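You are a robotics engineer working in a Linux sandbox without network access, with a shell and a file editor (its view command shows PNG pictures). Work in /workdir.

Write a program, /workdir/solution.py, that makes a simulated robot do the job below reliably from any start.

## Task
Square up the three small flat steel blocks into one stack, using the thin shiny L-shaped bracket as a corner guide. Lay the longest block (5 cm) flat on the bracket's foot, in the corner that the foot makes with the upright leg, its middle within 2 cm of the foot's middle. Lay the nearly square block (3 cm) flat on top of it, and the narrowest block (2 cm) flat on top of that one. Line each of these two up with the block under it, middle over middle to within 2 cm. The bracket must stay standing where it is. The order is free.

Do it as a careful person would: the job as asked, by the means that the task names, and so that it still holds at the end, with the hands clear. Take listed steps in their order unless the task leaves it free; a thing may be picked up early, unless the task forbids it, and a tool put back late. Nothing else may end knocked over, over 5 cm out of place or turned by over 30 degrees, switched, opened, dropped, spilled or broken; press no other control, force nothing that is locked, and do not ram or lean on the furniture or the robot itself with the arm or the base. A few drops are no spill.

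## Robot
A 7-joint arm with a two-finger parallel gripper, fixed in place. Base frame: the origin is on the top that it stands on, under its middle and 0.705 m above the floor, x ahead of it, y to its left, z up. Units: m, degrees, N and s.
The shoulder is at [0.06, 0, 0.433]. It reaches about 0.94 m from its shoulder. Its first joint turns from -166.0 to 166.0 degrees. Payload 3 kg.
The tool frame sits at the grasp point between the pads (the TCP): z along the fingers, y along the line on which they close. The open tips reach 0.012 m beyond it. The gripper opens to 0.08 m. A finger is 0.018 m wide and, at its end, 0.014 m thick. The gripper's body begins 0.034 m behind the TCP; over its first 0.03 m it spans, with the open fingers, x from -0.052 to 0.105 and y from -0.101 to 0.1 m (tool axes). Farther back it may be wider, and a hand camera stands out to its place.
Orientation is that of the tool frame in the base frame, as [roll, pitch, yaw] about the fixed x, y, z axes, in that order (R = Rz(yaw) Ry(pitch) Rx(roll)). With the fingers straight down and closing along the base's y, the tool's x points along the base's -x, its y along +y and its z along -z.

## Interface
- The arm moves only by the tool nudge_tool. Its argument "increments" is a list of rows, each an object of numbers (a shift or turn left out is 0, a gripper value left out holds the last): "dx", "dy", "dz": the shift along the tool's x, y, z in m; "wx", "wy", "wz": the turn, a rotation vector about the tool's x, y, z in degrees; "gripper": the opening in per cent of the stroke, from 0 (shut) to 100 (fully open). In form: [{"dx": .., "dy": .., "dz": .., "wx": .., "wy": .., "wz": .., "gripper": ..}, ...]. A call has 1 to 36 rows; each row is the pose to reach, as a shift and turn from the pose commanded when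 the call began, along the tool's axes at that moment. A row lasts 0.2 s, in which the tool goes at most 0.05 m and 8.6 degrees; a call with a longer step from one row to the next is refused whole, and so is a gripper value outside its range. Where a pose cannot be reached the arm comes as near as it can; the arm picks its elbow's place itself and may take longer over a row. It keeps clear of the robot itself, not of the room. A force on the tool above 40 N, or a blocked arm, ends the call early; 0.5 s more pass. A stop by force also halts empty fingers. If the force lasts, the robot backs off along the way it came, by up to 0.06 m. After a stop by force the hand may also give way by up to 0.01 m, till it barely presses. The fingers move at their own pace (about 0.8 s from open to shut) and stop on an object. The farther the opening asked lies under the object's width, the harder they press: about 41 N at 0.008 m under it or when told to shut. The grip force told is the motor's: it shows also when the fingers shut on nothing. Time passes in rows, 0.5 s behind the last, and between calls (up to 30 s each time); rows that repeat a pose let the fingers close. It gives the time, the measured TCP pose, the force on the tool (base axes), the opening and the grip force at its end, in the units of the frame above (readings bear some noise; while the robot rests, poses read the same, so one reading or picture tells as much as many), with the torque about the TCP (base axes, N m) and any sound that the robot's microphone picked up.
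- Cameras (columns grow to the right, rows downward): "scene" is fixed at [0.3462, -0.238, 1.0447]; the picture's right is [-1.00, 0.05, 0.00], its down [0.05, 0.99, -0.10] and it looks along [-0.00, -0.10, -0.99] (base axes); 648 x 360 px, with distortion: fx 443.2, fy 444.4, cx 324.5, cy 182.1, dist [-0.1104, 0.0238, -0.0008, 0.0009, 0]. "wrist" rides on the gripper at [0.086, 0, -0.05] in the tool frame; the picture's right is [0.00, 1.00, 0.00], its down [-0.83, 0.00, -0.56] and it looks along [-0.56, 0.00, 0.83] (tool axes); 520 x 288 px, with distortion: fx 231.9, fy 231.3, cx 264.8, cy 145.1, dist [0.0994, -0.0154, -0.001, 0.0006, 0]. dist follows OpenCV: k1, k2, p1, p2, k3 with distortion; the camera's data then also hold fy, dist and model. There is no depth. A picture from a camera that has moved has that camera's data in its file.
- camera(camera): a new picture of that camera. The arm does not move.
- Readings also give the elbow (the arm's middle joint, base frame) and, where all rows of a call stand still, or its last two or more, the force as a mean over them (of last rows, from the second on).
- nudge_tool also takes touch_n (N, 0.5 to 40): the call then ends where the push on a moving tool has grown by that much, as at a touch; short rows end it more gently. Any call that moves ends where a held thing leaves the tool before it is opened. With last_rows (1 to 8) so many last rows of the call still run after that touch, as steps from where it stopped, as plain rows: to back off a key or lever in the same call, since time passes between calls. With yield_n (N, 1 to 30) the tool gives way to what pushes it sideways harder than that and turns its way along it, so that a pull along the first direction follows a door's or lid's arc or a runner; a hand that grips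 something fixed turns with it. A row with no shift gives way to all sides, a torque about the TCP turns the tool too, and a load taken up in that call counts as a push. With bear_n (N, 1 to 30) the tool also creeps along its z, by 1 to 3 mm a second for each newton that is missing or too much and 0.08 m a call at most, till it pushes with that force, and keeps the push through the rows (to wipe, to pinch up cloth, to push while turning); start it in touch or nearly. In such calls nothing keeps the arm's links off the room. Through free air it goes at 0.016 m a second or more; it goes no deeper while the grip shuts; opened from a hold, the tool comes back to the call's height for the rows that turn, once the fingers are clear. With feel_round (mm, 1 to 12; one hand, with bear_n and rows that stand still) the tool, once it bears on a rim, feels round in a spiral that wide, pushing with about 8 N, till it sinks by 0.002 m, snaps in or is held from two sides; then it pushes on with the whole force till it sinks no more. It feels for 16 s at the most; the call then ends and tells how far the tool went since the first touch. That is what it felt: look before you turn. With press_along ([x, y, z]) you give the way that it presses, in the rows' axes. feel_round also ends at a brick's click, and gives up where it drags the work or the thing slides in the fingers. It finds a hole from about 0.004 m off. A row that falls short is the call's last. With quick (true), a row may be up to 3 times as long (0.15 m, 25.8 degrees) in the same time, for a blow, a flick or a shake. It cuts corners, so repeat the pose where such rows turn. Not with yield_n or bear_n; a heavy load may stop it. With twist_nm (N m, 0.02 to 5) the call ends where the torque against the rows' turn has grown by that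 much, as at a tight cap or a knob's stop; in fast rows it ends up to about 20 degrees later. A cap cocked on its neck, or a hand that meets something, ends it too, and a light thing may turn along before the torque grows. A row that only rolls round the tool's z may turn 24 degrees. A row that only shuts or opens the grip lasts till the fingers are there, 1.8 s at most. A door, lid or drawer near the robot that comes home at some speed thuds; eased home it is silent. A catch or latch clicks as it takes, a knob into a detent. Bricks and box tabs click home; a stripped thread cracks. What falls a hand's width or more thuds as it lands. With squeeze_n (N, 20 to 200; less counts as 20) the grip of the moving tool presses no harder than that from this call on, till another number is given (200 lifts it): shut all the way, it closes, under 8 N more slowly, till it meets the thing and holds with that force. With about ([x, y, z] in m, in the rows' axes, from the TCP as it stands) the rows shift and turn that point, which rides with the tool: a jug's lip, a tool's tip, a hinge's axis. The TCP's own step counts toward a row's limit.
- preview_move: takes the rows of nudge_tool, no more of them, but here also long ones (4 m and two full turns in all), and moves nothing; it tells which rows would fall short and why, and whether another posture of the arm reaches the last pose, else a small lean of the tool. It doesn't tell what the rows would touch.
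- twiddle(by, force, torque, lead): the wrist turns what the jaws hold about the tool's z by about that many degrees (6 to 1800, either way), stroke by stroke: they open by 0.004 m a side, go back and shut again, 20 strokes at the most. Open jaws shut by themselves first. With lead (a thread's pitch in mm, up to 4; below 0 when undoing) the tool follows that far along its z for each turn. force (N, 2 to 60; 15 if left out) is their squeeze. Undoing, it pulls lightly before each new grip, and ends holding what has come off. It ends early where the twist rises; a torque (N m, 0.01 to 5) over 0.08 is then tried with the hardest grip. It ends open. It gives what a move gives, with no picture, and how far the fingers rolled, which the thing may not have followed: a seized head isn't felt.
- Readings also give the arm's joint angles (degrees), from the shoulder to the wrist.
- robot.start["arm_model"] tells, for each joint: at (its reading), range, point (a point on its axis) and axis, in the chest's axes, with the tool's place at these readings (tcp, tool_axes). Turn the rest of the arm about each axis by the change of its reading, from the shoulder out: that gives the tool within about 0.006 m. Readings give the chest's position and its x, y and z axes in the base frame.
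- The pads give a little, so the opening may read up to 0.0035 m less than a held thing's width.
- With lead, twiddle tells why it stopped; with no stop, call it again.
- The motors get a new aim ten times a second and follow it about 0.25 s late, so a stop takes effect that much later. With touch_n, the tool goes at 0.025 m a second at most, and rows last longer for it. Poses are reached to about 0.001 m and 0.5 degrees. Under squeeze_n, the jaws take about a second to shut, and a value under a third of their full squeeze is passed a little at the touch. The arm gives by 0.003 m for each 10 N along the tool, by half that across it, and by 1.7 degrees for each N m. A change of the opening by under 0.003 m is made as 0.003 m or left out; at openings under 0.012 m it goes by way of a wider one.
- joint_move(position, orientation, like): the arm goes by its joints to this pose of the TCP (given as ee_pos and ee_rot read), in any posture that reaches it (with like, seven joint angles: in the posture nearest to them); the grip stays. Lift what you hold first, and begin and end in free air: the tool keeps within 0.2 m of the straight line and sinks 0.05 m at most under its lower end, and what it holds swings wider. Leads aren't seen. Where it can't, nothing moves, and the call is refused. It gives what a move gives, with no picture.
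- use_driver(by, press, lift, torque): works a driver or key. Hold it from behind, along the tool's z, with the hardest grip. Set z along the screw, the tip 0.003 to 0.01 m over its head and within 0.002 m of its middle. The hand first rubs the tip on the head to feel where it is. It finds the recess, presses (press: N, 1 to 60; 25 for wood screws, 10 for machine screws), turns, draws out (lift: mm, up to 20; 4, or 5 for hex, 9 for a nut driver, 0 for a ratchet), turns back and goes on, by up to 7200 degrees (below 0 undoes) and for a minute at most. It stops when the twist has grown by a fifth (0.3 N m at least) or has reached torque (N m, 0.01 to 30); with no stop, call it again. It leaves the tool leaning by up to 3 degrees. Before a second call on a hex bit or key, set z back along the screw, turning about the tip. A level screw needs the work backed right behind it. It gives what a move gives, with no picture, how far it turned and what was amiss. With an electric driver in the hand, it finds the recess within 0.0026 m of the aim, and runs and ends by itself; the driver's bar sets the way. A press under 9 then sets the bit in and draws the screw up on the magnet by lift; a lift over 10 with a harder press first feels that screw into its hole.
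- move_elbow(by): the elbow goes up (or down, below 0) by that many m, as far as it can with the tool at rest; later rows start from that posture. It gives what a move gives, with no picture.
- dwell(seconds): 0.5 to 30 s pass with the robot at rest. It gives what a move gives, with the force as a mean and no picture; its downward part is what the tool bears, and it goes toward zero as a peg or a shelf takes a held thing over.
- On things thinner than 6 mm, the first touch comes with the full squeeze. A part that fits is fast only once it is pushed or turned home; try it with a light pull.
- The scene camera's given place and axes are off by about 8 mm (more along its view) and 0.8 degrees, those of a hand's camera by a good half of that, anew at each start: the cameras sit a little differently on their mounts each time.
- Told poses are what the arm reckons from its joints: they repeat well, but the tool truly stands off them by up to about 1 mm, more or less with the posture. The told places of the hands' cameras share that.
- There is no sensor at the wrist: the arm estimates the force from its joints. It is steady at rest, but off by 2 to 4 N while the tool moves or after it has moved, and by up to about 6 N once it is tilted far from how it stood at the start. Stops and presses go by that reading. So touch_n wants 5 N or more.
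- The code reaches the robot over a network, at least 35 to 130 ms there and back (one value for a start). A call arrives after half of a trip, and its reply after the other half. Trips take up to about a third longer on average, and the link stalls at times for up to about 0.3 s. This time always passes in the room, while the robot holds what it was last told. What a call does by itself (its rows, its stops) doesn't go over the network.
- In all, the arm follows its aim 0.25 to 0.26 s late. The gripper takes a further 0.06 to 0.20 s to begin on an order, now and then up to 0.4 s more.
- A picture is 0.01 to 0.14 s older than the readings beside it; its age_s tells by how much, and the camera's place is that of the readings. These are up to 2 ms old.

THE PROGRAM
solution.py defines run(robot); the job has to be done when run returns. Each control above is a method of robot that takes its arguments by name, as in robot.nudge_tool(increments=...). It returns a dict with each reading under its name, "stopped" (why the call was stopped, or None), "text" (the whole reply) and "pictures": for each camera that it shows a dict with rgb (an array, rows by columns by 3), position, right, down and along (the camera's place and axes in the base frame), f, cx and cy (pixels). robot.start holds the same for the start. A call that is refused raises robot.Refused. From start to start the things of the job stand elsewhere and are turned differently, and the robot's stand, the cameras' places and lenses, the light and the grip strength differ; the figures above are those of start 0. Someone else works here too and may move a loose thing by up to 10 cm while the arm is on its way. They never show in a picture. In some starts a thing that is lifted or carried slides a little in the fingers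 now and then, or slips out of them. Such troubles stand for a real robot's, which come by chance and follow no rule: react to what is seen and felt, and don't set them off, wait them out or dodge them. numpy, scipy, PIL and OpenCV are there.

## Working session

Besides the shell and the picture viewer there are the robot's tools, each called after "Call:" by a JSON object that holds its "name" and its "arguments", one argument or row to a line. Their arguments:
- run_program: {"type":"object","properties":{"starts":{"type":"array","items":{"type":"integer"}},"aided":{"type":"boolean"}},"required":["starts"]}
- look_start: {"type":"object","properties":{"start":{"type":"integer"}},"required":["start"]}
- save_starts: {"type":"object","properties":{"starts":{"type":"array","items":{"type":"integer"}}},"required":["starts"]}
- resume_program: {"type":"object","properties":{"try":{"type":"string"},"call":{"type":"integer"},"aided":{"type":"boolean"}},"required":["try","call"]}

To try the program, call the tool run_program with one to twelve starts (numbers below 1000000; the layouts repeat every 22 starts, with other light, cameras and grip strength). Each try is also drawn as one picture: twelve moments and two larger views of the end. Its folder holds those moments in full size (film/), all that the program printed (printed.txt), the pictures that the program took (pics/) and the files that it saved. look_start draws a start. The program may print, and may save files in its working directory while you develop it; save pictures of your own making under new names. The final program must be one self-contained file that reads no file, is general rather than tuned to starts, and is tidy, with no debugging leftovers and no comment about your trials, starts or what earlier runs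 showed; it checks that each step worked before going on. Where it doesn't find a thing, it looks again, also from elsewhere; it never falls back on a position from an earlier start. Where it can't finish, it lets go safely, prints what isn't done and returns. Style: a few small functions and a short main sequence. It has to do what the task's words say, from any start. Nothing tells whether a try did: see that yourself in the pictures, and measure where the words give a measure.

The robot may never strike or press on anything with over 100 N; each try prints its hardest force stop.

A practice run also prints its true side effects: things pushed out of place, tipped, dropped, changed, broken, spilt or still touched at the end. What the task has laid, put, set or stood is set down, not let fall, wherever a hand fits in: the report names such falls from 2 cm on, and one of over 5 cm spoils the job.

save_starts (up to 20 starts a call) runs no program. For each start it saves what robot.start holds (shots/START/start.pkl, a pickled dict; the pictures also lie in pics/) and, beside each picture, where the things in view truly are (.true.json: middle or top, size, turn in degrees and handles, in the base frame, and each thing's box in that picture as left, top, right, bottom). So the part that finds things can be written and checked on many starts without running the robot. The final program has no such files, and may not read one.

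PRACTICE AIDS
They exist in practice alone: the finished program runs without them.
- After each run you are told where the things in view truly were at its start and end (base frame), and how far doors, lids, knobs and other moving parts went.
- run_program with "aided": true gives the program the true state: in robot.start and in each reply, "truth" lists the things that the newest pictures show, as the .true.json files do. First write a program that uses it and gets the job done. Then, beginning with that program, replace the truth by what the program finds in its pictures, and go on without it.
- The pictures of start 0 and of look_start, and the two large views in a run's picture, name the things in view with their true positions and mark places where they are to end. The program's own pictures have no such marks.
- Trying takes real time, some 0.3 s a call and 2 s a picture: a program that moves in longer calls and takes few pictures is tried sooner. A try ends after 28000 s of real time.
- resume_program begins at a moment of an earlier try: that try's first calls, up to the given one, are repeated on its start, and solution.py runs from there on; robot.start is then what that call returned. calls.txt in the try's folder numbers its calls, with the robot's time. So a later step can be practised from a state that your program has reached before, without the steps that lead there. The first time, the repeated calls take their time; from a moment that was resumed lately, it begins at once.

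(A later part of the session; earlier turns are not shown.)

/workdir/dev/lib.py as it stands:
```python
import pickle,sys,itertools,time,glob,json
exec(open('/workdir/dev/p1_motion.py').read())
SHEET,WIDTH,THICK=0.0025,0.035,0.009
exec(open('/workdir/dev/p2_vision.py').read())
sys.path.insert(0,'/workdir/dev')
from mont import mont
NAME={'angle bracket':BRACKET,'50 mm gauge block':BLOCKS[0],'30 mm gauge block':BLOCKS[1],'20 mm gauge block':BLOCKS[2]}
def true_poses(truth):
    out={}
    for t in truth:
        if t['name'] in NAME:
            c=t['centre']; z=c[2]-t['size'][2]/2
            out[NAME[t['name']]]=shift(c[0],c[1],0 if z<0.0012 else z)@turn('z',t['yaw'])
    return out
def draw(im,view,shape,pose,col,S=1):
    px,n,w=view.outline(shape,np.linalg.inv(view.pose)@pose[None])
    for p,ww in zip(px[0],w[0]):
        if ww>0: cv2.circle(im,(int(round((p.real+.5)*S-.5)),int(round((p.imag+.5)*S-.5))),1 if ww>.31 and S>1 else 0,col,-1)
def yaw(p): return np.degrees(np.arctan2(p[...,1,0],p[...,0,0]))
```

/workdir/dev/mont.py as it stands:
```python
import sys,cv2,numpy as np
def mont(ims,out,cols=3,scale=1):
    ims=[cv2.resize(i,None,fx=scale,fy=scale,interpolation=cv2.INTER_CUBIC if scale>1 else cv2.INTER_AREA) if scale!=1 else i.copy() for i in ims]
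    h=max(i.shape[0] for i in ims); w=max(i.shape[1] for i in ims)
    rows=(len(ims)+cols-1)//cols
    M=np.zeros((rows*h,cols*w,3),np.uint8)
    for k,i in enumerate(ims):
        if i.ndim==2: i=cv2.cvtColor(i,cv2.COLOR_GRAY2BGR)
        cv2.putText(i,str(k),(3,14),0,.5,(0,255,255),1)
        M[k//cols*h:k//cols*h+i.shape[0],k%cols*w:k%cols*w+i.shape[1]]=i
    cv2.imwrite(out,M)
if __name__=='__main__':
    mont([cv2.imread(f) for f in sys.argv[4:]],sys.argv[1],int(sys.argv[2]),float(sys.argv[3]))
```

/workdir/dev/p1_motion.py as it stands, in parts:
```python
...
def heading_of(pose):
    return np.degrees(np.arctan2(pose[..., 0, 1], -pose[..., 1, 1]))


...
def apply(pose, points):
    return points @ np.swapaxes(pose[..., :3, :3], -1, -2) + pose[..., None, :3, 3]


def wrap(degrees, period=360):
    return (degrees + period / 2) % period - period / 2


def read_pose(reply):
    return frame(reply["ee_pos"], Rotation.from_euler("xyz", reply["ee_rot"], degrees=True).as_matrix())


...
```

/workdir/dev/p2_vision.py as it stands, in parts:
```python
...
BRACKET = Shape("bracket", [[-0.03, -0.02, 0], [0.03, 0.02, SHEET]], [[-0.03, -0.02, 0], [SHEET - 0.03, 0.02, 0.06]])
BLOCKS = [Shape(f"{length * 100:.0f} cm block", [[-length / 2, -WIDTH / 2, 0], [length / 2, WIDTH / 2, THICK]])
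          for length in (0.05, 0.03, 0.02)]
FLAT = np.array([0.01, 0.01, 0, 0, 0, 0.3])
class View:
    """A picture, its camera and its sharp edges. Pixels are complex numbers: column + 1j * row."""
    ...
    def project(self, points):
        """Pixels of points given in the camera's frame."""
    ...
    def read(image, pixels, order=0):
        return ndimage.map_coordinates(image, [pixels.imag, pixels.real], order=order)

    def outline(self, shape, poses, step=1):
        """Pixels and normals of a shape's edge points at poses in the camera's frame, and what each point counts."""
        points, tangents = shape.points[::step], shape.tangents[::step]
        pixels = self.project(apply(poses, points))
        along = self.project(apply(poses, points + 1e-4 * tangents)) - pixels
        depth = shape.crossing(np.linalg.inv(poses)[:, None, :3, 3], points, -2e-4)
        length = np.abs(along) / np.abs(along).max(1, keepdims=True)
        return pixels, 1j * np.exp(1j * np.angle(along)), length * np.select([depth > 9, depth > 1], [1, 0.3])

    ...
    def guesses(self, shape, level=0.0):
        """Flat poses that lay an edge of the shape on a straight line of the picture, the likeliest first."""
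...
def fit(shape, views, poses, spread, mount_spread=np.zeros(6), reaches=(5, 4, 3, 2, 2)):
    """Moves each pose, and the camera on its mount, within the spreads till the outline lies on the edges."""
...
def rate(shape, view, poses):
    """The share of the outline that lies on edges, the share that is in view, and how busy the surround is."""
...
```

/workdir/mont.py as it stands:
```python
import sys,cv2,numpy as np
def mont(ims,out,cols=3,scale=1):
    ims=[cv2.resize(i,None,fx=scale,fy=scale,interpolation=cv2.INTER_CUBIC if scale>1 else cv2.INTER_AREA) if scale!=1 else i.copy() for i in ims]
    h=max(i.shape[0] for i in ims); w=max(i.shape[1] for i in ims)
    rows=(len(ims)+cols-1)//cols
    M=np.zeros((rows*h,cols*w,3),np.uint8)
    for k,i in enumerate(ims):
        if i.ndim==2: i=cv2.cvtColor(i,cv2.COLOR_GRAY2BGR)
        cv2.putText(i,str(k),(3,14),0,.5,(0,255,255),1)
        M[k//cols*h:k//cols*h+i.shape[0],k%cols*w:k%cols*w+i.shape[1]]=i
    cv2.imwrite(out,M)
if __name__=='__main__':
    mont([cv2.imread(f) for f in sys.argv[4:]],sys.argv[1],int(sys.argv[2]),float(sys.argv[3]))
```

View /workdir/pics/f_13.png

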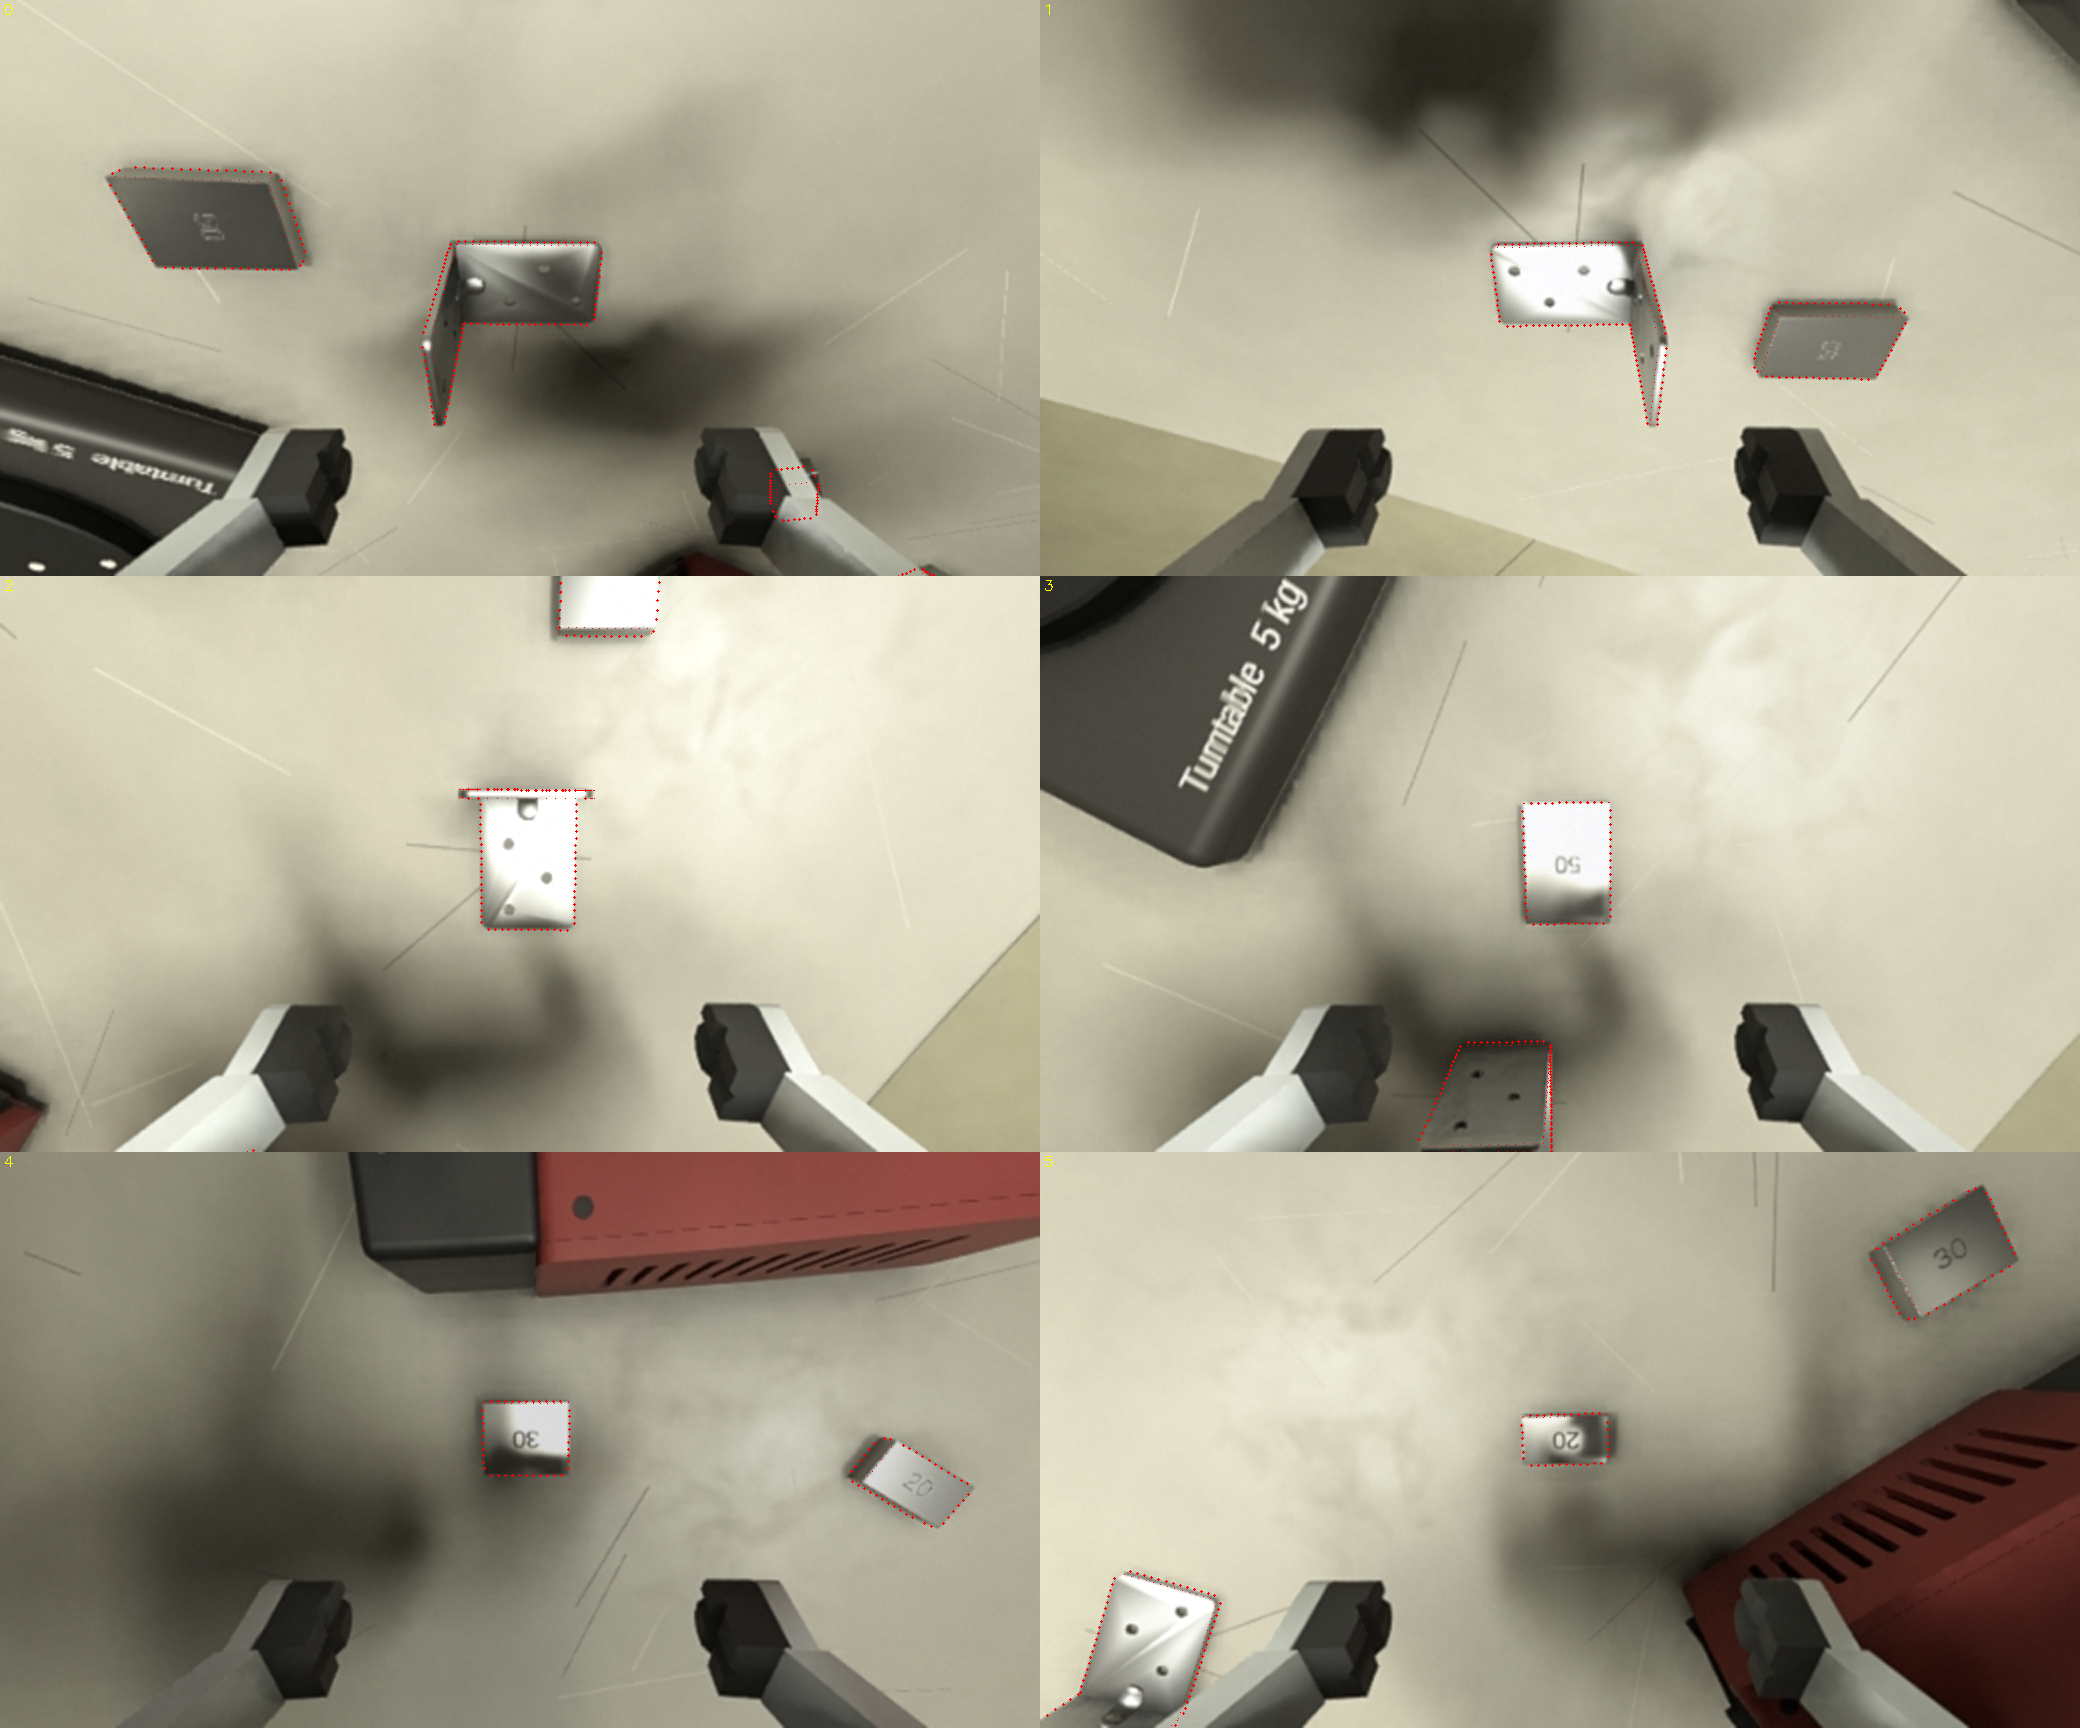

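```bash
cd /workdir/dev; cat > t5.py <<'E'
from lib import *
import pickle
mounts={}
ims=[]
def cal_from(entries,getpic):
    views=[View(getpic(e)) for e in entries]
    tp=true_poses(entries[-1]['truth'])[BRACKET]
    return fit(BRACKET,views,tp[None],FLAT,[.004]*3+[.008]*3,(10,8,6,5,4,3,2,2,2))[1][0]
for s in (0,1,2,3,5,6,7,8,9,10,13,14):
    log=pickle.load(open(f'/workdir/runs/007_start{s}/log.pkl','rb'))
    mounts[s]=cal_from([e for e in log if e['tag']=='cal'],lambda e:e['pic'])
    if s in (1,9,14,5):
        e=log[-1]; v=View(e['pic'],mounts[s]); S=2
        im=cv2.resize(v.rgb[...,::-1],None,fx=S,fy=S,interpolation=cv2.INTER_CUBIC)
        for side in (1,-1):
            pts=np.array([(x,side*(0.04+y),z) for x in (-.011,.011) for y,z in ((-.002,.013),(.016,.013),(-.002,-.012),(.005,-.04),(.05,-.034))])
            px=v.project(apply(np.linalg.inv(v.pose)@read_pose(e['reply']),pts))
            h=cv2.convexHull(np.int32(np.c_[px.real,px.imag]*S)); cv2.polylines(im,[h],True,(0,0,255))
        ims.append(im)
pickle.dump(mounts,open('mounts.pkl','wb'))
mont(ims,'/workdir/pics/v.png',2,.8)
for r in ('004_start4','005_start12','006_start34','006_start11'):
    log=pickle.load(open(f'/workdir/runs/{r}/log.pkl','rb'))
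    print(r,len(log))
    for i,e in enumerate(log):
        p=read_pose(e); print('  ',i,p[:3,3].round(3),round(heading_of(p)),round(np.degrees(np.arcsin(p[2,0]))),round(e['width'],4),list(e['pictures']))
E
python3 t5.py
```

```text
004_start4 10
   0 [ 0.589 -0.111  0.116] 25 25 0.0557 ['wrist']
   1 [ 0.591 -0.112  0.057] 25 25 0.0557 ['wrist']
   2 [ 0.59  -0.11   0.015] 25 25 0.0557 ['wrist']
   3 [ 0.59  -0.111  0.015] 25 25 0.0 ['wrist']
   4 [ 0.59  -0.112  0.096] 25 25 0.0 ['wrist']
   5 [ 0.768 -0.021  0.098] -35 25 0.0 ['wrist']
   6 [ 0.768 -0.023  0.049] -35 25 0.0 ['wrist']
   7 [ 0.769 -0.022  0.018] -35 25 0.0 ['wrist']
   8 [ 0.769 -0.022  0.018] -35 26 0.0478 ['wrist']
   9 [ 0.768 -0.022  0.096] -35 25 0.0478 ['wrist']
005_start12 32
   0 [ 0.707 -0.02   0.116] -129 25 0.0561 ['wrist']
   1 [ 0.707 -0.019  0.047] -129 25 0.0561 ['wrist']
   2 [ 0.707 -0.021  0.016] -129 25 0.0561 ['wrist']
   3 [ 0.707 -0.021  0.016] -129 25 0.0344 ['wrist']
   4 [ 0.707 -0.02   0.106] -129 25 0.0344 ['wrist']
   5 [0.68  0.033 0.107] -113 26 0.0 ['wrist']
   6 [0.599 0.108 0.05 ] -85 25 0.0 ['wrist']
   7 [0.598 0.112 0.035] -84 25 0.0 ['wrist']
   8 [0.597 0.112 0.035] -84 25 0.0474 ['wrist']
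   9 [0.596 0.111 0.109] -84 25 0.0474 ['wrist']
   10 [ 0.457 -0.067  0.117] -133 25 0.0555 ['wrist']
   11 [ 0.457 -0.067  0.046] -133 25 0.0555 ['wrist']
   12 [ 0.457 -0.067  0.017] -133 25 0.0555 ['wrist']
   13 [ 0.457 -0.067  0.017] -133 25 0.0344 ['wrist']
   14 [ 0.456 -0.067  0.107] -133 25 0.0344 ['wrist']
   15 [0.571 0.165 0.119] -79 25 0.0344 ['wrist']
   16 [0.571 0.165 0.058] -79 25 0.0344 ['wrist']
   17 [0.571 0.165 0.025] -79 25 0.0344 ['wrist']
   18 [0.571 0.164 0.024] -79 25 0.0484 ['wrist']
   19 [0.57  0.165 0.119] -79 25 0.0484 ['wrist']
   20 [ 0.631 -0.044  0.116] -98 25 0.0564 ['wrist']
   21 [ 0.632 -0.045  0.046] -98 25 0.0564 ['wrist']
   22 [ 0.631 -0.044  0.017] -98 25 0.0564 ['wrist']
   23 [ 0.63  -0.043  0.017] -98 25 0.0341 ['wrist']
   24 [ 0.63  -0.045  0.106] -98 25 0.0341 ['wrist']
   25 [0.571 0.166 0.128] -79 25 0.0341 ['wrist']
   26 [0.571 0.164 0.067] -79 25 0.0341 ['wrist']
   27 [0.571 0.165 0.034] -79 25 0.0341 ['wrist']
   28 [0.571 0.165 0.034] -79 25 0.048 ['wrist']
   29 [0.57  0.165 0.127] -79 25 0.048 ['wrist']
   30 [0.542 0.16  0.09 ] -169 0 0.048 ['wrist']
   31 [0.565 0.194 0.09 ] 101 0 0.048 ['wrist']
006_start34 32
   0 [ 0.707 -0.02   0.116] -129 25 0.056 ['wrist']
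   1 [ 0.708 -0.02   0.046] -129 25 0.056 ['wrist']
   2 [ 0.707 -0.02   0.016] -129 25 0.056 ['wrist']
   3 [ 0.707 -0.02   0.016] -129 25 0.0344 ['wrist']
   4 [ 0.707 -0.02   0.106] -129 25 0.0344 ['wrist']
   5 [0.597 0.111 0.109] -84 25 0.0344 ['wrist']
   6 [0.598 0.111 0.049] -84 25 0.0344 ['wrist']
   7 [0.598 0.111 0.018] -84 25 0.0344 ['wrist']
   8 [0.598 0.111 0.018] -84 25 0.0484 ['wrist']
   9 [0.596 0.111 0.109] -84 25 0.0484 ['wrist']
   10 [ 0.456 -0.067  0.116] -133 25 0.0564 ['wrist']
   11 [ 0.458 -0.067  0.046] -133 25 0.0564 ['wrist']
   12 [ 0.457 -0.068  0.017] -133 25 0.0564 ['wrist']
   13 [ 0.457 -0.067  0.016] -133 25 0.0342 ['wrist']
   14 [ 0.456 -0.068  0.107] -133 25 0.0342 ['wrist']
   15 [0.597 0.111 0.118] -84 25 0.0342 ['wrist']
   16 [0.598 0.111 0.058] -84 25 0.0342 ['wrist']
   17 [0.597 0.111 0.028] -84 25 0.0342 ['wrist']
   18 [0.597 0.111 0.028] -84 25 0.0482 ['wrist']
   19 [0.597 0.111 0.118] -84 25 0.0482 ['wrist']
   20 [ 0.631 -0.044  0.116] -98 25 0.0561 ['wrist']
   21 [ 0.632 -0.044  0.047] -98 25 0.0561 ['wrist']
   22 [ 0.631 -0.044  0.016] -98 25 0.0561 ['wrist']
   23 [ 0.631 -0.044  0.016] -98 25 0.0342 ['wrist']
   24 [ 0.63  -0.044  0.106] -98 25 0.0342 ['wrist']
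   25 [0.597 0.111 0.126] -84 25 0.0342 ['wrist']
   26 [0.597 0.111 0.067] -84 25 0.0342 ['wrist']
   27 [0.597 0.111 0.036] -84 25 0.0342 ['wrist']
   28 [0.596 0.111 0.036] -84 25 0.0482 ['wrist']
   29 [0.597 0.111 0.127] -84 25 0.0482 ['wrist']
   30 [0.567 0.108 0.09 ] -174 0 0.0482 ['wrist']
   31 [0.594 0.142 0.09 ] 96 0 0.0482 ['wrist']
006_start11 34
   0 [0.758 0.08  0.116] -89 25 0.056 ['wrist']
   1 [0.758 0.08  0.046] -89 25 0.056 ['wrist']
   2 [0.804 0.121 0.116] -87 25 0.056 ['wrist']
   3 [0.804 0.121 0.046] -87 25 0.056 ['wrist']
   4 [0.804 0.12  0.017] -87 25 0.056 ['wrist']
   5 [0.804 0.12  0.017] -87 25 0.0346 ['wrist']
   6 [0.804 0.122 0.105] -87 25 0.0346 ['wrist']
   7 [ 0.405 -0.05   0.108] 88 25 0.0346 ['wrist']
   8 [ 0.404 -0.051  0.049] 88 25 0.0346 ['wrist']
   9 [ 0.406 -0.05   0.02 ] 88 25 0.0346 ['wrist']
   10 [ 0.404 -0.049  0.02 ] 88 25 0.0477 ['wrist']
   11 [ 0.405 -0.05   0.109] 88 25 0.0477 ['wrist']
   12 [ 0.29  -0.06   0.116] -135 25 0.0557 ['wrist']
   13 [ 0.29  -0.06   0.046] -135 25 0.0557 ['wrist']
   14 [ 0.29  -0.06   0.016] -135 25 0.0557 ['wrist']
   15 [ 0.29  -0.06   0.016] -135 25 0.0346 ['wrist']
   16 [ 0.29  -0.06   0.106] -135 25 0.0346 ['wrist']
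   17 [ 0.405 -0.05   0.117] 88 25 0.0346 ['wrist']
   18 [ 0.405 -0.05   0.058] 88 25 0.0346 ['wrist']
   19 [ 0.406 -0.05   0.028] 88 25 0.0346 ['wrist']
   20 [ 0.406 -0.05   0.028] 88 25 0.0485 ['wrist']
   21 [ 0.404 -0.05   0.118] 88 25 0.0485 ['wrist']
   22 [0.361 0.092 0.116] 87 25 0.0564 ['wrist']
   23 [0.362 0.092 0.045] 87 25 0.0564 ['wrist']
   24 [0.36  0.092 0.016] 87 25 0.0564 ['wrist']
   25 [0.36  0.092 0.016] 87 25 0.0344 ['wrist']
   26 [0.361 0.092 0.106] 87 25 0.0344 ['wrist']
   27 [ 0.406 -0.05   0.126] 88 25 0.0344 ['wrist']
   28 [ 0.405 -0.05   0.066] 88 25 0.0344 ['wrist']
   29 [ 0.406 -0.05   0.037] 88 25 0.0344 ['wrist']
   30 [ 0.405 -0.05   0.037] 88 25 0.0483 ['wrist']
   31 [ 0.404 -0.05   0.126] 88 25 0.0483 ['wrist']
   32 [ 0.435 -0.052  0.09 ] -2 0 0.0483 ['wrist']
   33 [ 0.404 -0.081  0.09 ] -92 0 0.0483 ['wrist']
```

View /workdir/pics/v.png

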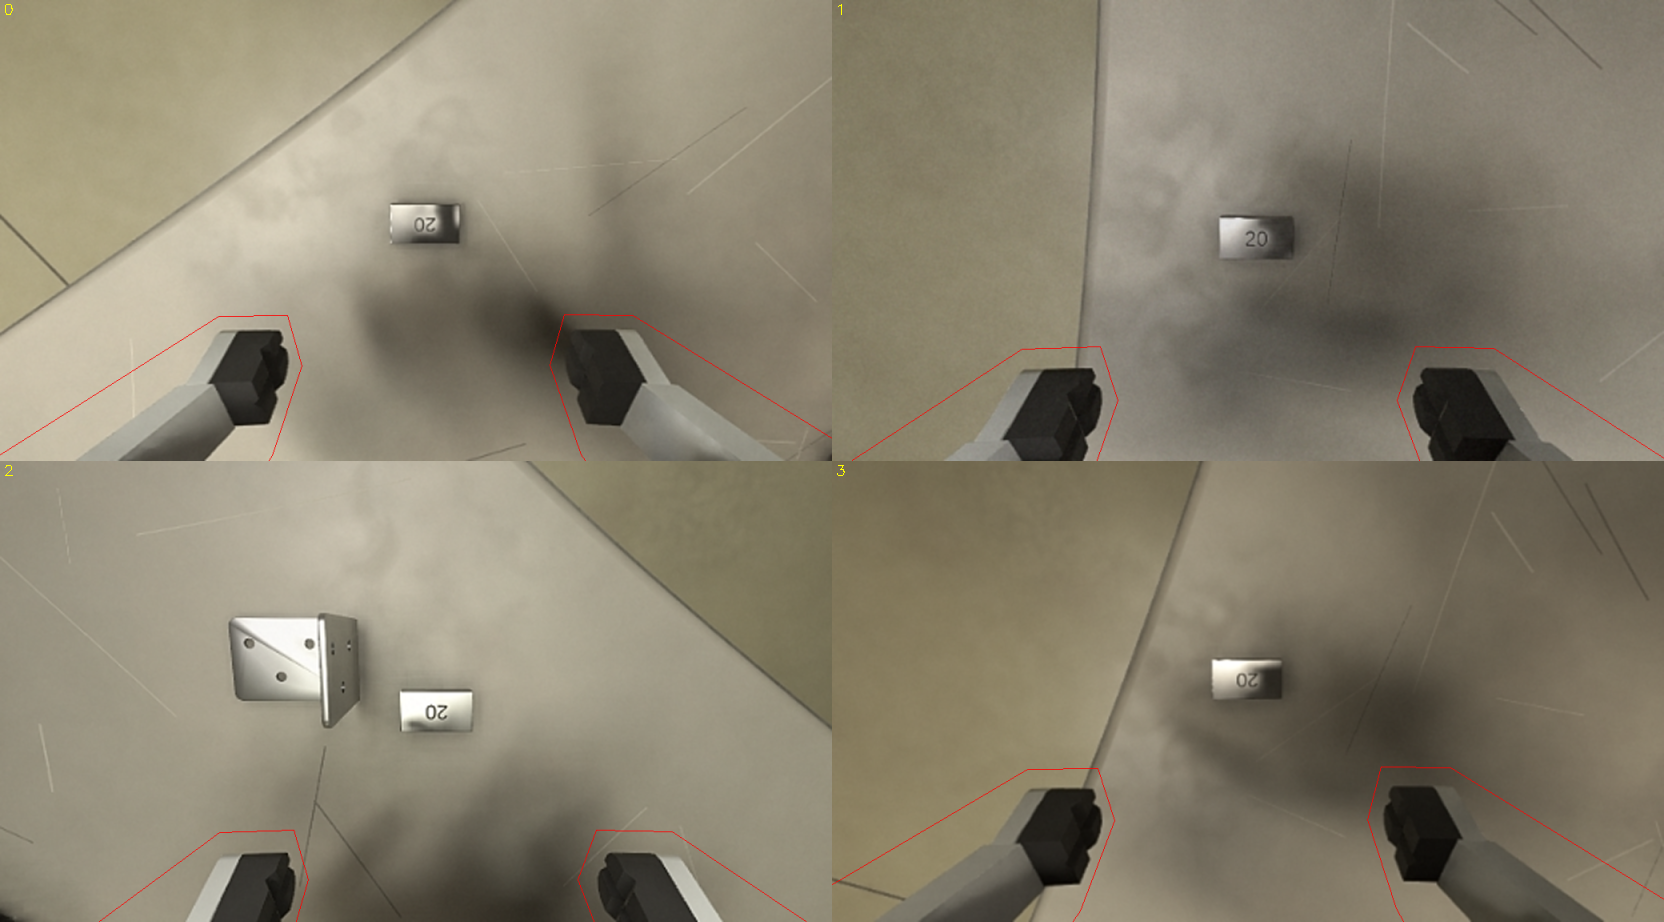

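```bash
cd /workdir/dev; python3 - <<'E'
s=open('p2_vision.py').read()
s=s.replace('''    def outline(self, shape, poses, step=1):''','''    def hide(self, pose, points):
        """Marks what lies behind a convex thing as unknown."""
        pixels = self.project(apply(np.linalg.inv(self.pose) @ pose, points))
        cv2.fillConvexPoly(self.known, cv2.convexHull(np.int32(np.c_[pixels.real, pixels.imag])), 0)

    def outline(self, shape, poses, step=1):''')
open('p2_vision.py','w').write(s)
E
cat >> lib.py <<'E'
FINGER=np.array([(x,y,z) for x in (-.01,.01) for y,z in ((-.002,.012),(.015,.012),(-.002,-.012),(.005,-.04),(.05,-.034))])
def wview(pic,reply,mount=np.eye(4)):
    v=View(pic,mount)
    for side in (1,-1): v.hide(read_pose(reply),(FINGER+[0,reply['width']/2,0])*[1,side,1])
    return v
np.set_printoptions(precision=2,suppress=True,linewidth=200)
E
cat > t6.py <<'E'
from lib import *
mounts=pickle.load(open('mounts.pkl','rb'))
rows=[]
for s in mounts:
    log=pickle.load(open(f'/workdir/runs/007_start{s}/log.pkl','rb'))
    for k,e in enumerate(log):
        raw=e['tag'].startswith('high')
        t0=time.time()
        v=wview(e['pic'],e['reply'],np.eye(4) if raw else mounts[s]); tp=true_poses(e['truth'])
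        for sh in [BRACKET]+BLOCKS:
            G=v.guesses(sh); keep=[]
            for g in G:
                if all(np.abs((g-h)[:2,3]).max()>.004 or np.abs((g-h)[:2,:2]).max()>.2 for h in keep): keep.append(g)
                if len(keep)==25: break
            Q,_=fit(sh,[v],np.array(keep),FLAT+[0,0,.004*raw,0,0,0])
            R=np.array(rate(sh,v,Q)).T
            for rank,(q,r) in enumerate(zip(Q,R)):
                near=[o for o,p in tp.items() if np.linalg.norm((p-q)[:2,3])<.035]
                good=sh in tp and np.linalg.norm((tp[sh]-q)[:2,3])<(.02 if raw else .006) and abs(wrap(yaw(q)-yaw(tp[sh]),360 if sh is BRACKET else 180))<10
                rows.append(dict(s=s,k=k,shape=sh.name,q=q,r=r,good=good,near=[o.name for o in near],rank=rank,raw=raw))
            if sh in tp:
                r=np.array(rate(sh,v,tp[sh][None]))[:,0]
                best=max([x for x in rows[-len(Q):] if x['good']],key=lambda x:x['r'][0],default=None)
                if r[1]>.8 and (best is None or best['r'][0]<.72): print('weak',s,k,e['tag'],sh.name,r,best and best['r'])
    print(s,'time',time.time()-t0)
pickle.dump(rows,open('rows.pkl','wb'))
fp=[x for x in rows if not x['near'] and x['r'][1]>.7]
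fp.sort(key=lambda x:-(x['r'][0]-x['r'][2]))
for x in fp[:25]: print('FP',x['s'],x['k'],x['shape'],x['r'],x['q'][:3,3])
E
python3 t6.py
```

```text
0 time 0.25040650367736816
1 time 0.28355836868286133
2 time 0.39043378829956055
3 time 0.35566020011901855
weak 5 0 high angle bracket 3 cm block [0.74 1.   0.  ] [0.72 1.   0.  ]
5 time 0.2895655632019043
6 time 0.26793503761291504
7 time 0.25728487968444824
8 time 0.3518671989440918
weak 9 3 cal 2 cm block [0.49 1.   0.22] [0.49 1.   0.22]
9 time 0.33658933639526367
10 time 0.3498497009277344
13 time 0.4380965232849121
14 time 0.287487268447876
FP 6 4 bracket [0.89 1.   0.  ] [ 0.62 -0.01  0.  ]
FP 6 4 bracket [0.89 1.   0.  ] [ 0.62 -0.01  0.  ]
FP 6 4 bracket [0.89 1.   0.  ] [ 0.62 -0.01  0.  ]
FP 6 4 bracket [0.89 1.   0.  ] [ 0.62 -0.01  0.  ]
FP 0 4 5 cm block [0.88 0.76 0.  ] [ 0.65 -0.35  0.  ]
FP 0 4 bracket [0.87 1.   0.  ] [ 0.61 -0.45  0.  ]
FP 0 4 5 cm block [0.87 0.76 0.  ] [ 0.65 -0.35  0.  ]
FP 5 4 bracket [0.87 1.   0.  ] [0.79 0.06 0.  ]
FP 3 4 bracket [0.86 1.   0.  ] [ 0.72 -0.08  0.  ]
FP 7 4 bracket [0.86 1.   0.  ] [0.61 0.08 0.  ]
FP 8 4 bracket [0.85 1.   0.  ] [0.56 0.48 0.  ]
FP 8 4 bracket [0.85 1.   0.  ] [0.56 0.48 0.  ]
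FP 3 4 bracket [0.85 1.   0.  ] [ 0.72 -0.08  0.  ]
FP 2 2 bracket [0.92 1.   0.09] [0.3  0.21 0.  ]
FP 2 4 bracket [0.84 1.   0.  ] [ 0.56 -0.13  0.  ]
FP 7 4 bracket [0.83 1.   0.  ] [0.61 0.08 0.  ]
FP 7 4 bracket [0.83 1.   0.  ] [0.61 0.08 0.  ]
FP 2 2 bracket [0.91 1.   0.09] [0.3  0.21 0.  ]
FP 13 4 bracket [0.82 1.   0.  ] [0.82 0.08 0.  ]
FP 3 0 bracket [0.82 1.   0.  ] [ 0.72 -0.08 -0.  ]
FP 13 4 bracket [0.82 1.   0.  ] [0.82 0.08 0.  ]
FP 13 4 bracket [0.82 1.   0.  ] [0.82 0.08 0.  ]
FP 10 4 bracket [0.81 1.   0.  ] [0.73 0.05 0.  ]
FP 3 0 bracket [0.81 1.   0.  ] [ 0.72 -0.08 -0.  ]
FP 6 0 bracket [0.81 1.   0.  ] [ 0.62 -0.01 -0.  ]
```

```bash
cd /workdir/dev; cat > t7.py <<'E'
from lib import *
rows=pickle.load(open('rows.pkl','rb'))
logs={s:pickle.load(open(f'/workdir/runs/007_start{s}/log.pkl','rb')) for s in set(x['s'] for x in rows)}
mounts=pickle.load(open('mounts.pkl','rb'))
SH={s.name:s for s in [BRACKET]+BLOCKS}
by={}
for x in rows:
    if x['r'][1]>.7: by.setdefault((x['s'],x['k']),[]).append(x)
sc=lambda x:x['r'][0]-x['r'][2]
out=[]
for (s,k),L in by.items():
    for f in L:
        if f['good']: continue
        riv=[g for g in L if g['good'] and np.linalg.norm((g['q']-f['q'])[:2,3])<(.09 if g['shape']=='bracket' else .035)]
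        b=max(map(sc,riv),default=None)
        out.append((sc(f)-(b if b is not None else .7),f,b))
out.sort(key=lambda o:-o[0]); seen=set(); ims=[]
for m,f,b in out:
    key=(f['s'],f['k'],f['shape'],tuple((f['q'][:2,3]*30).round()))
    if key in seen: continue
    seen.add(key)
    print(len(ims),round(m,2),f['s'],f['k'],f['shape'],f['r'],b,f['near'])
    e=logs[f['s']][f['k']]; v=View(e['pic'],np.eye(4) if f['raw'] else mounts[f['s']])
    im=cv2.resize(v.rgb[...,::-1],None,fx=2,fy=2,interpolation=cv2.INTER_CUBIC); draw(im,v,SH[f['shape']],f['q'],(0,0,255),2)
    c=v.project(apply(np.linalg.inv(v.pose),f['q'][None,:3,3]))[0]*2
    ims.append(cv2.getRectSubPix(im,(300,260),(c.real,c.imag+20)))
    if len(ims)==24: break
mont(ims,'/workdir/pics/v.png',6,1)
E
python3 t7.py
```

```text
0 0.22 2 10 3 cm block [0.67 1.   0.  ] 0.4499537295323542 ['5 cm block']
1 0.22 2 10 2 cm block [0.67 1.   0.  ] 0.4499537295323542 ['5 cm block']
2 0.22 2 10 5 cm block [0.76 1.   0.  ] 0.536586933640926 ['bracket']
3 0.18 0 4 5 cm block [0.88 0.76 0.  ] None []
4 0.17 2 10 3 cm block [0.62 0.93 0.  ] 0.4499537295323542 ['5 cm block']
5 0.17 6 3 5 cm block [0.87 0.77 0.  ] None ['bracket']
6 0.17 0 4 5 cm block [0.87 0.76 0.  ] None []
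7 0.17 13 4 3 cm block [0.79 1.   0.06] 0.5658109658925392 ['5 cm block']
8 0.16 6 2 2 cm block [0.86 0.73 0.  ] None ['5 cm block']
9 0.14 2 2 bracket [0.92 1.   0.09] None []
10 0.14 14 9 5 cm block [0.84 1.   0.  ] None ['bracket']
11 0.13 0 6 2 cm block [0.83 0.8  0.  ] None ['5 cm block']
12 0.12 2 10 3 cm block [0.71 1.   0.05] 0.536586933640926 ['bracket']
13 0.1 2 6 2 cm block [0.8  0.82 0.  ] None ['3 cm block']
14 0.1 10 2 3 cm block [0.8 1.  0. ] None ['bracket']
15 0.09 10 2 5 cm block [0.79 1.   0.  ] None ['bracket']
16 0.09 7 2 2 cm block [0.79 0.98 0.  ] None []
17 0.08 8 3 5 cm block [0.78 0.76 0.  ] None []
18 0.08 6 3 3 cm block [0.78 1.   0.  ] None ['bracket']
19 0.08 14 2 5 cm block [0.78 1.   0.  ] None ['bracket']
20 0.08 0 4 5 cm block [0.78 0.73 0.  ] None []
21 0.08 5 5 5 cm block [0.78 0.8  0.  ] None []
22 0.07 10 2 2 cm block [0.77 1.   0.  ] None ['bracket']
23 0.07 13 1 2 cm block [0.77 0.76 0.  ] None []
```

View /workdir/pics/v.png

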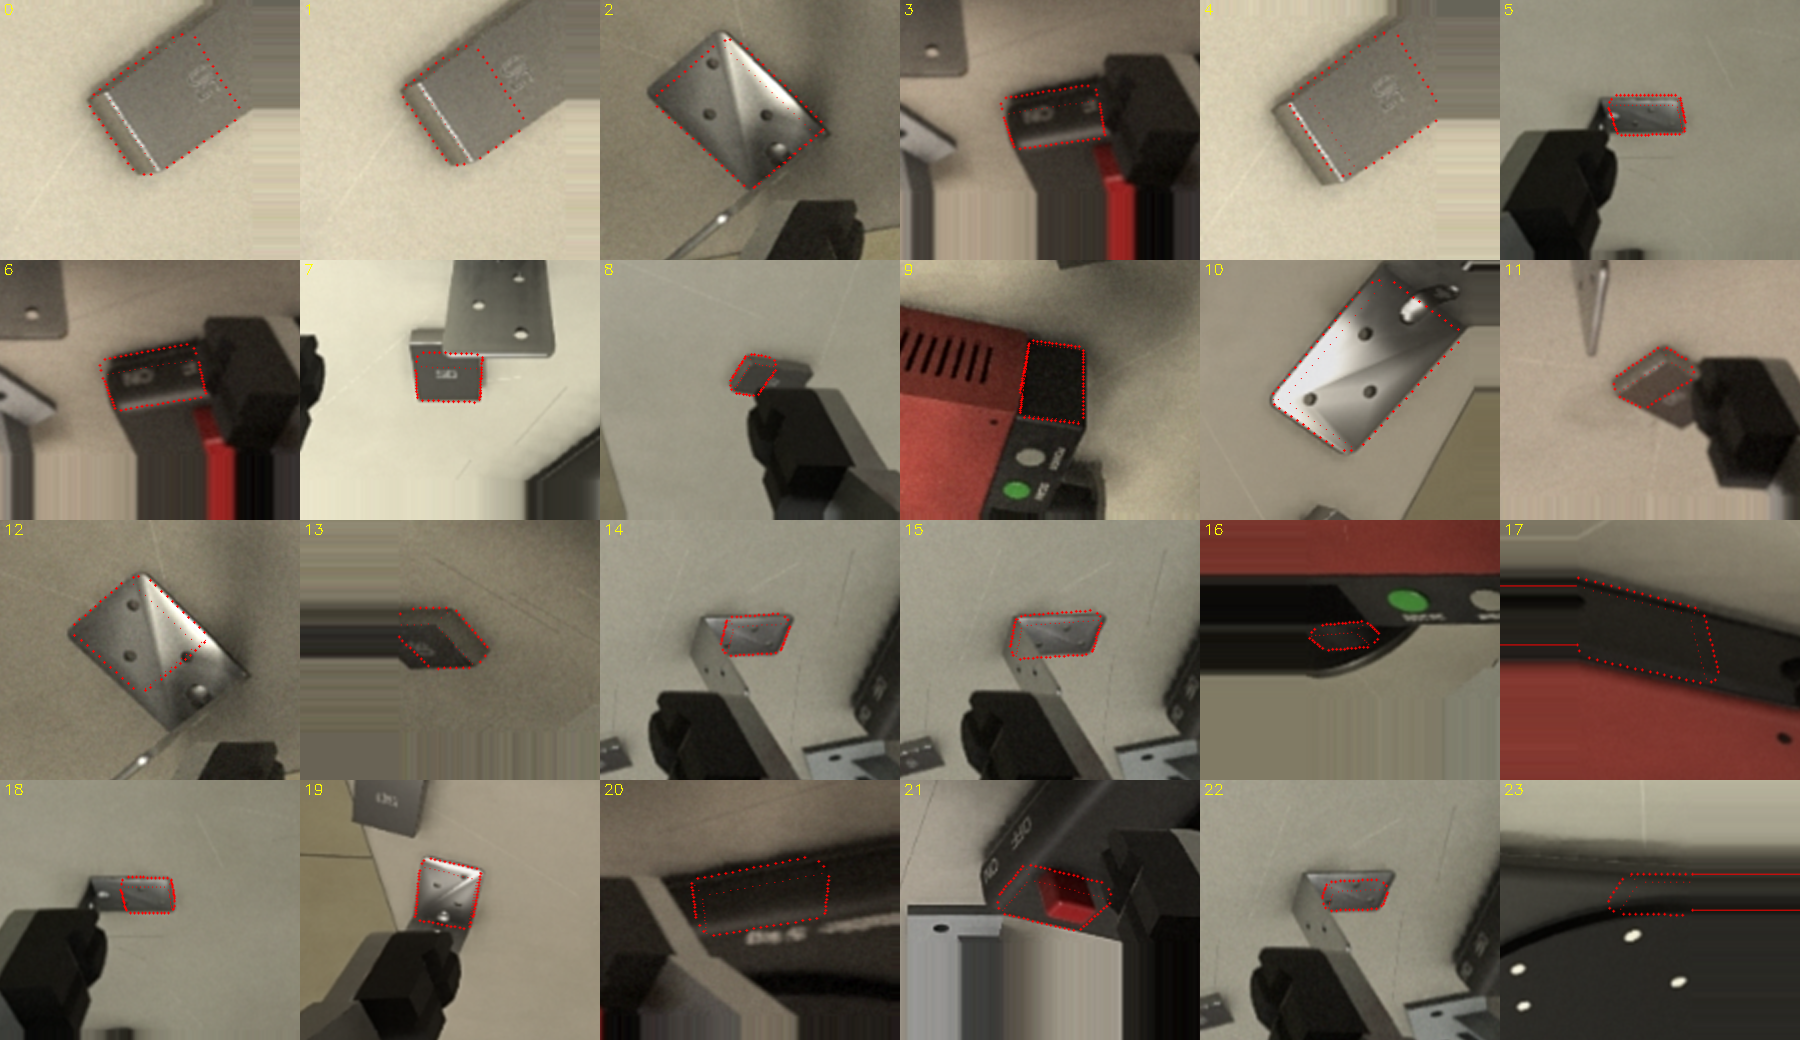

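```bash
cd /workdir/dev; cat > t8.py <<'E'
from lib import *
def bare(v):
    smooth=cv2.GaussianBlur(v.rgb,(0,0),1.5).astype(float)+5
    light=smooth.sum(2); 
    table=np.percentile(light,75)
    redness=np.log(smooth[...,0]/smooth[...,1])
    ok=(light>.4*table)&(redness<np.median(redness[light>.8*table])+.2)
    edge=cv2.dilate(np.uint8(v.strength>1.5*v.floor),np.ones((3,3)))>0
    lab,n=ndimage.label(ok&~edge)
    big=np.bincount(lab.ravel())>1500; big[0]=False
    m=np.uint8(big[lab])
    return m
ims=[]
for s in (0,1,2,5,9,13):
    st=pickle.load(open(f'/workdir/shots/{s}/start.pkl','rb'))
    log=pickle.load(open(f'/workdir/runs/007_start{s}/log.pkl','rb'))
    for pic in (st['pictures']['scene'],log[0]['pic'],log[2]['pic']):
        v=View(pic); m=bare(v); 
        m2=cv2.morphologyEx(m,cv2.MORPH_CLOSE,cv2.getStructuringElement(cv2.MORPH_ELLIPSE,(11,11)))
        im=v.rgb[...,::-1].copy(); im[m==0,0]=255; im[m2==0,1]//=3
        ims.append(im)
mont(ims,'/workdir/pics/v.png',3,.9)
E
python3 t8.py
```

```text
(no output)
```

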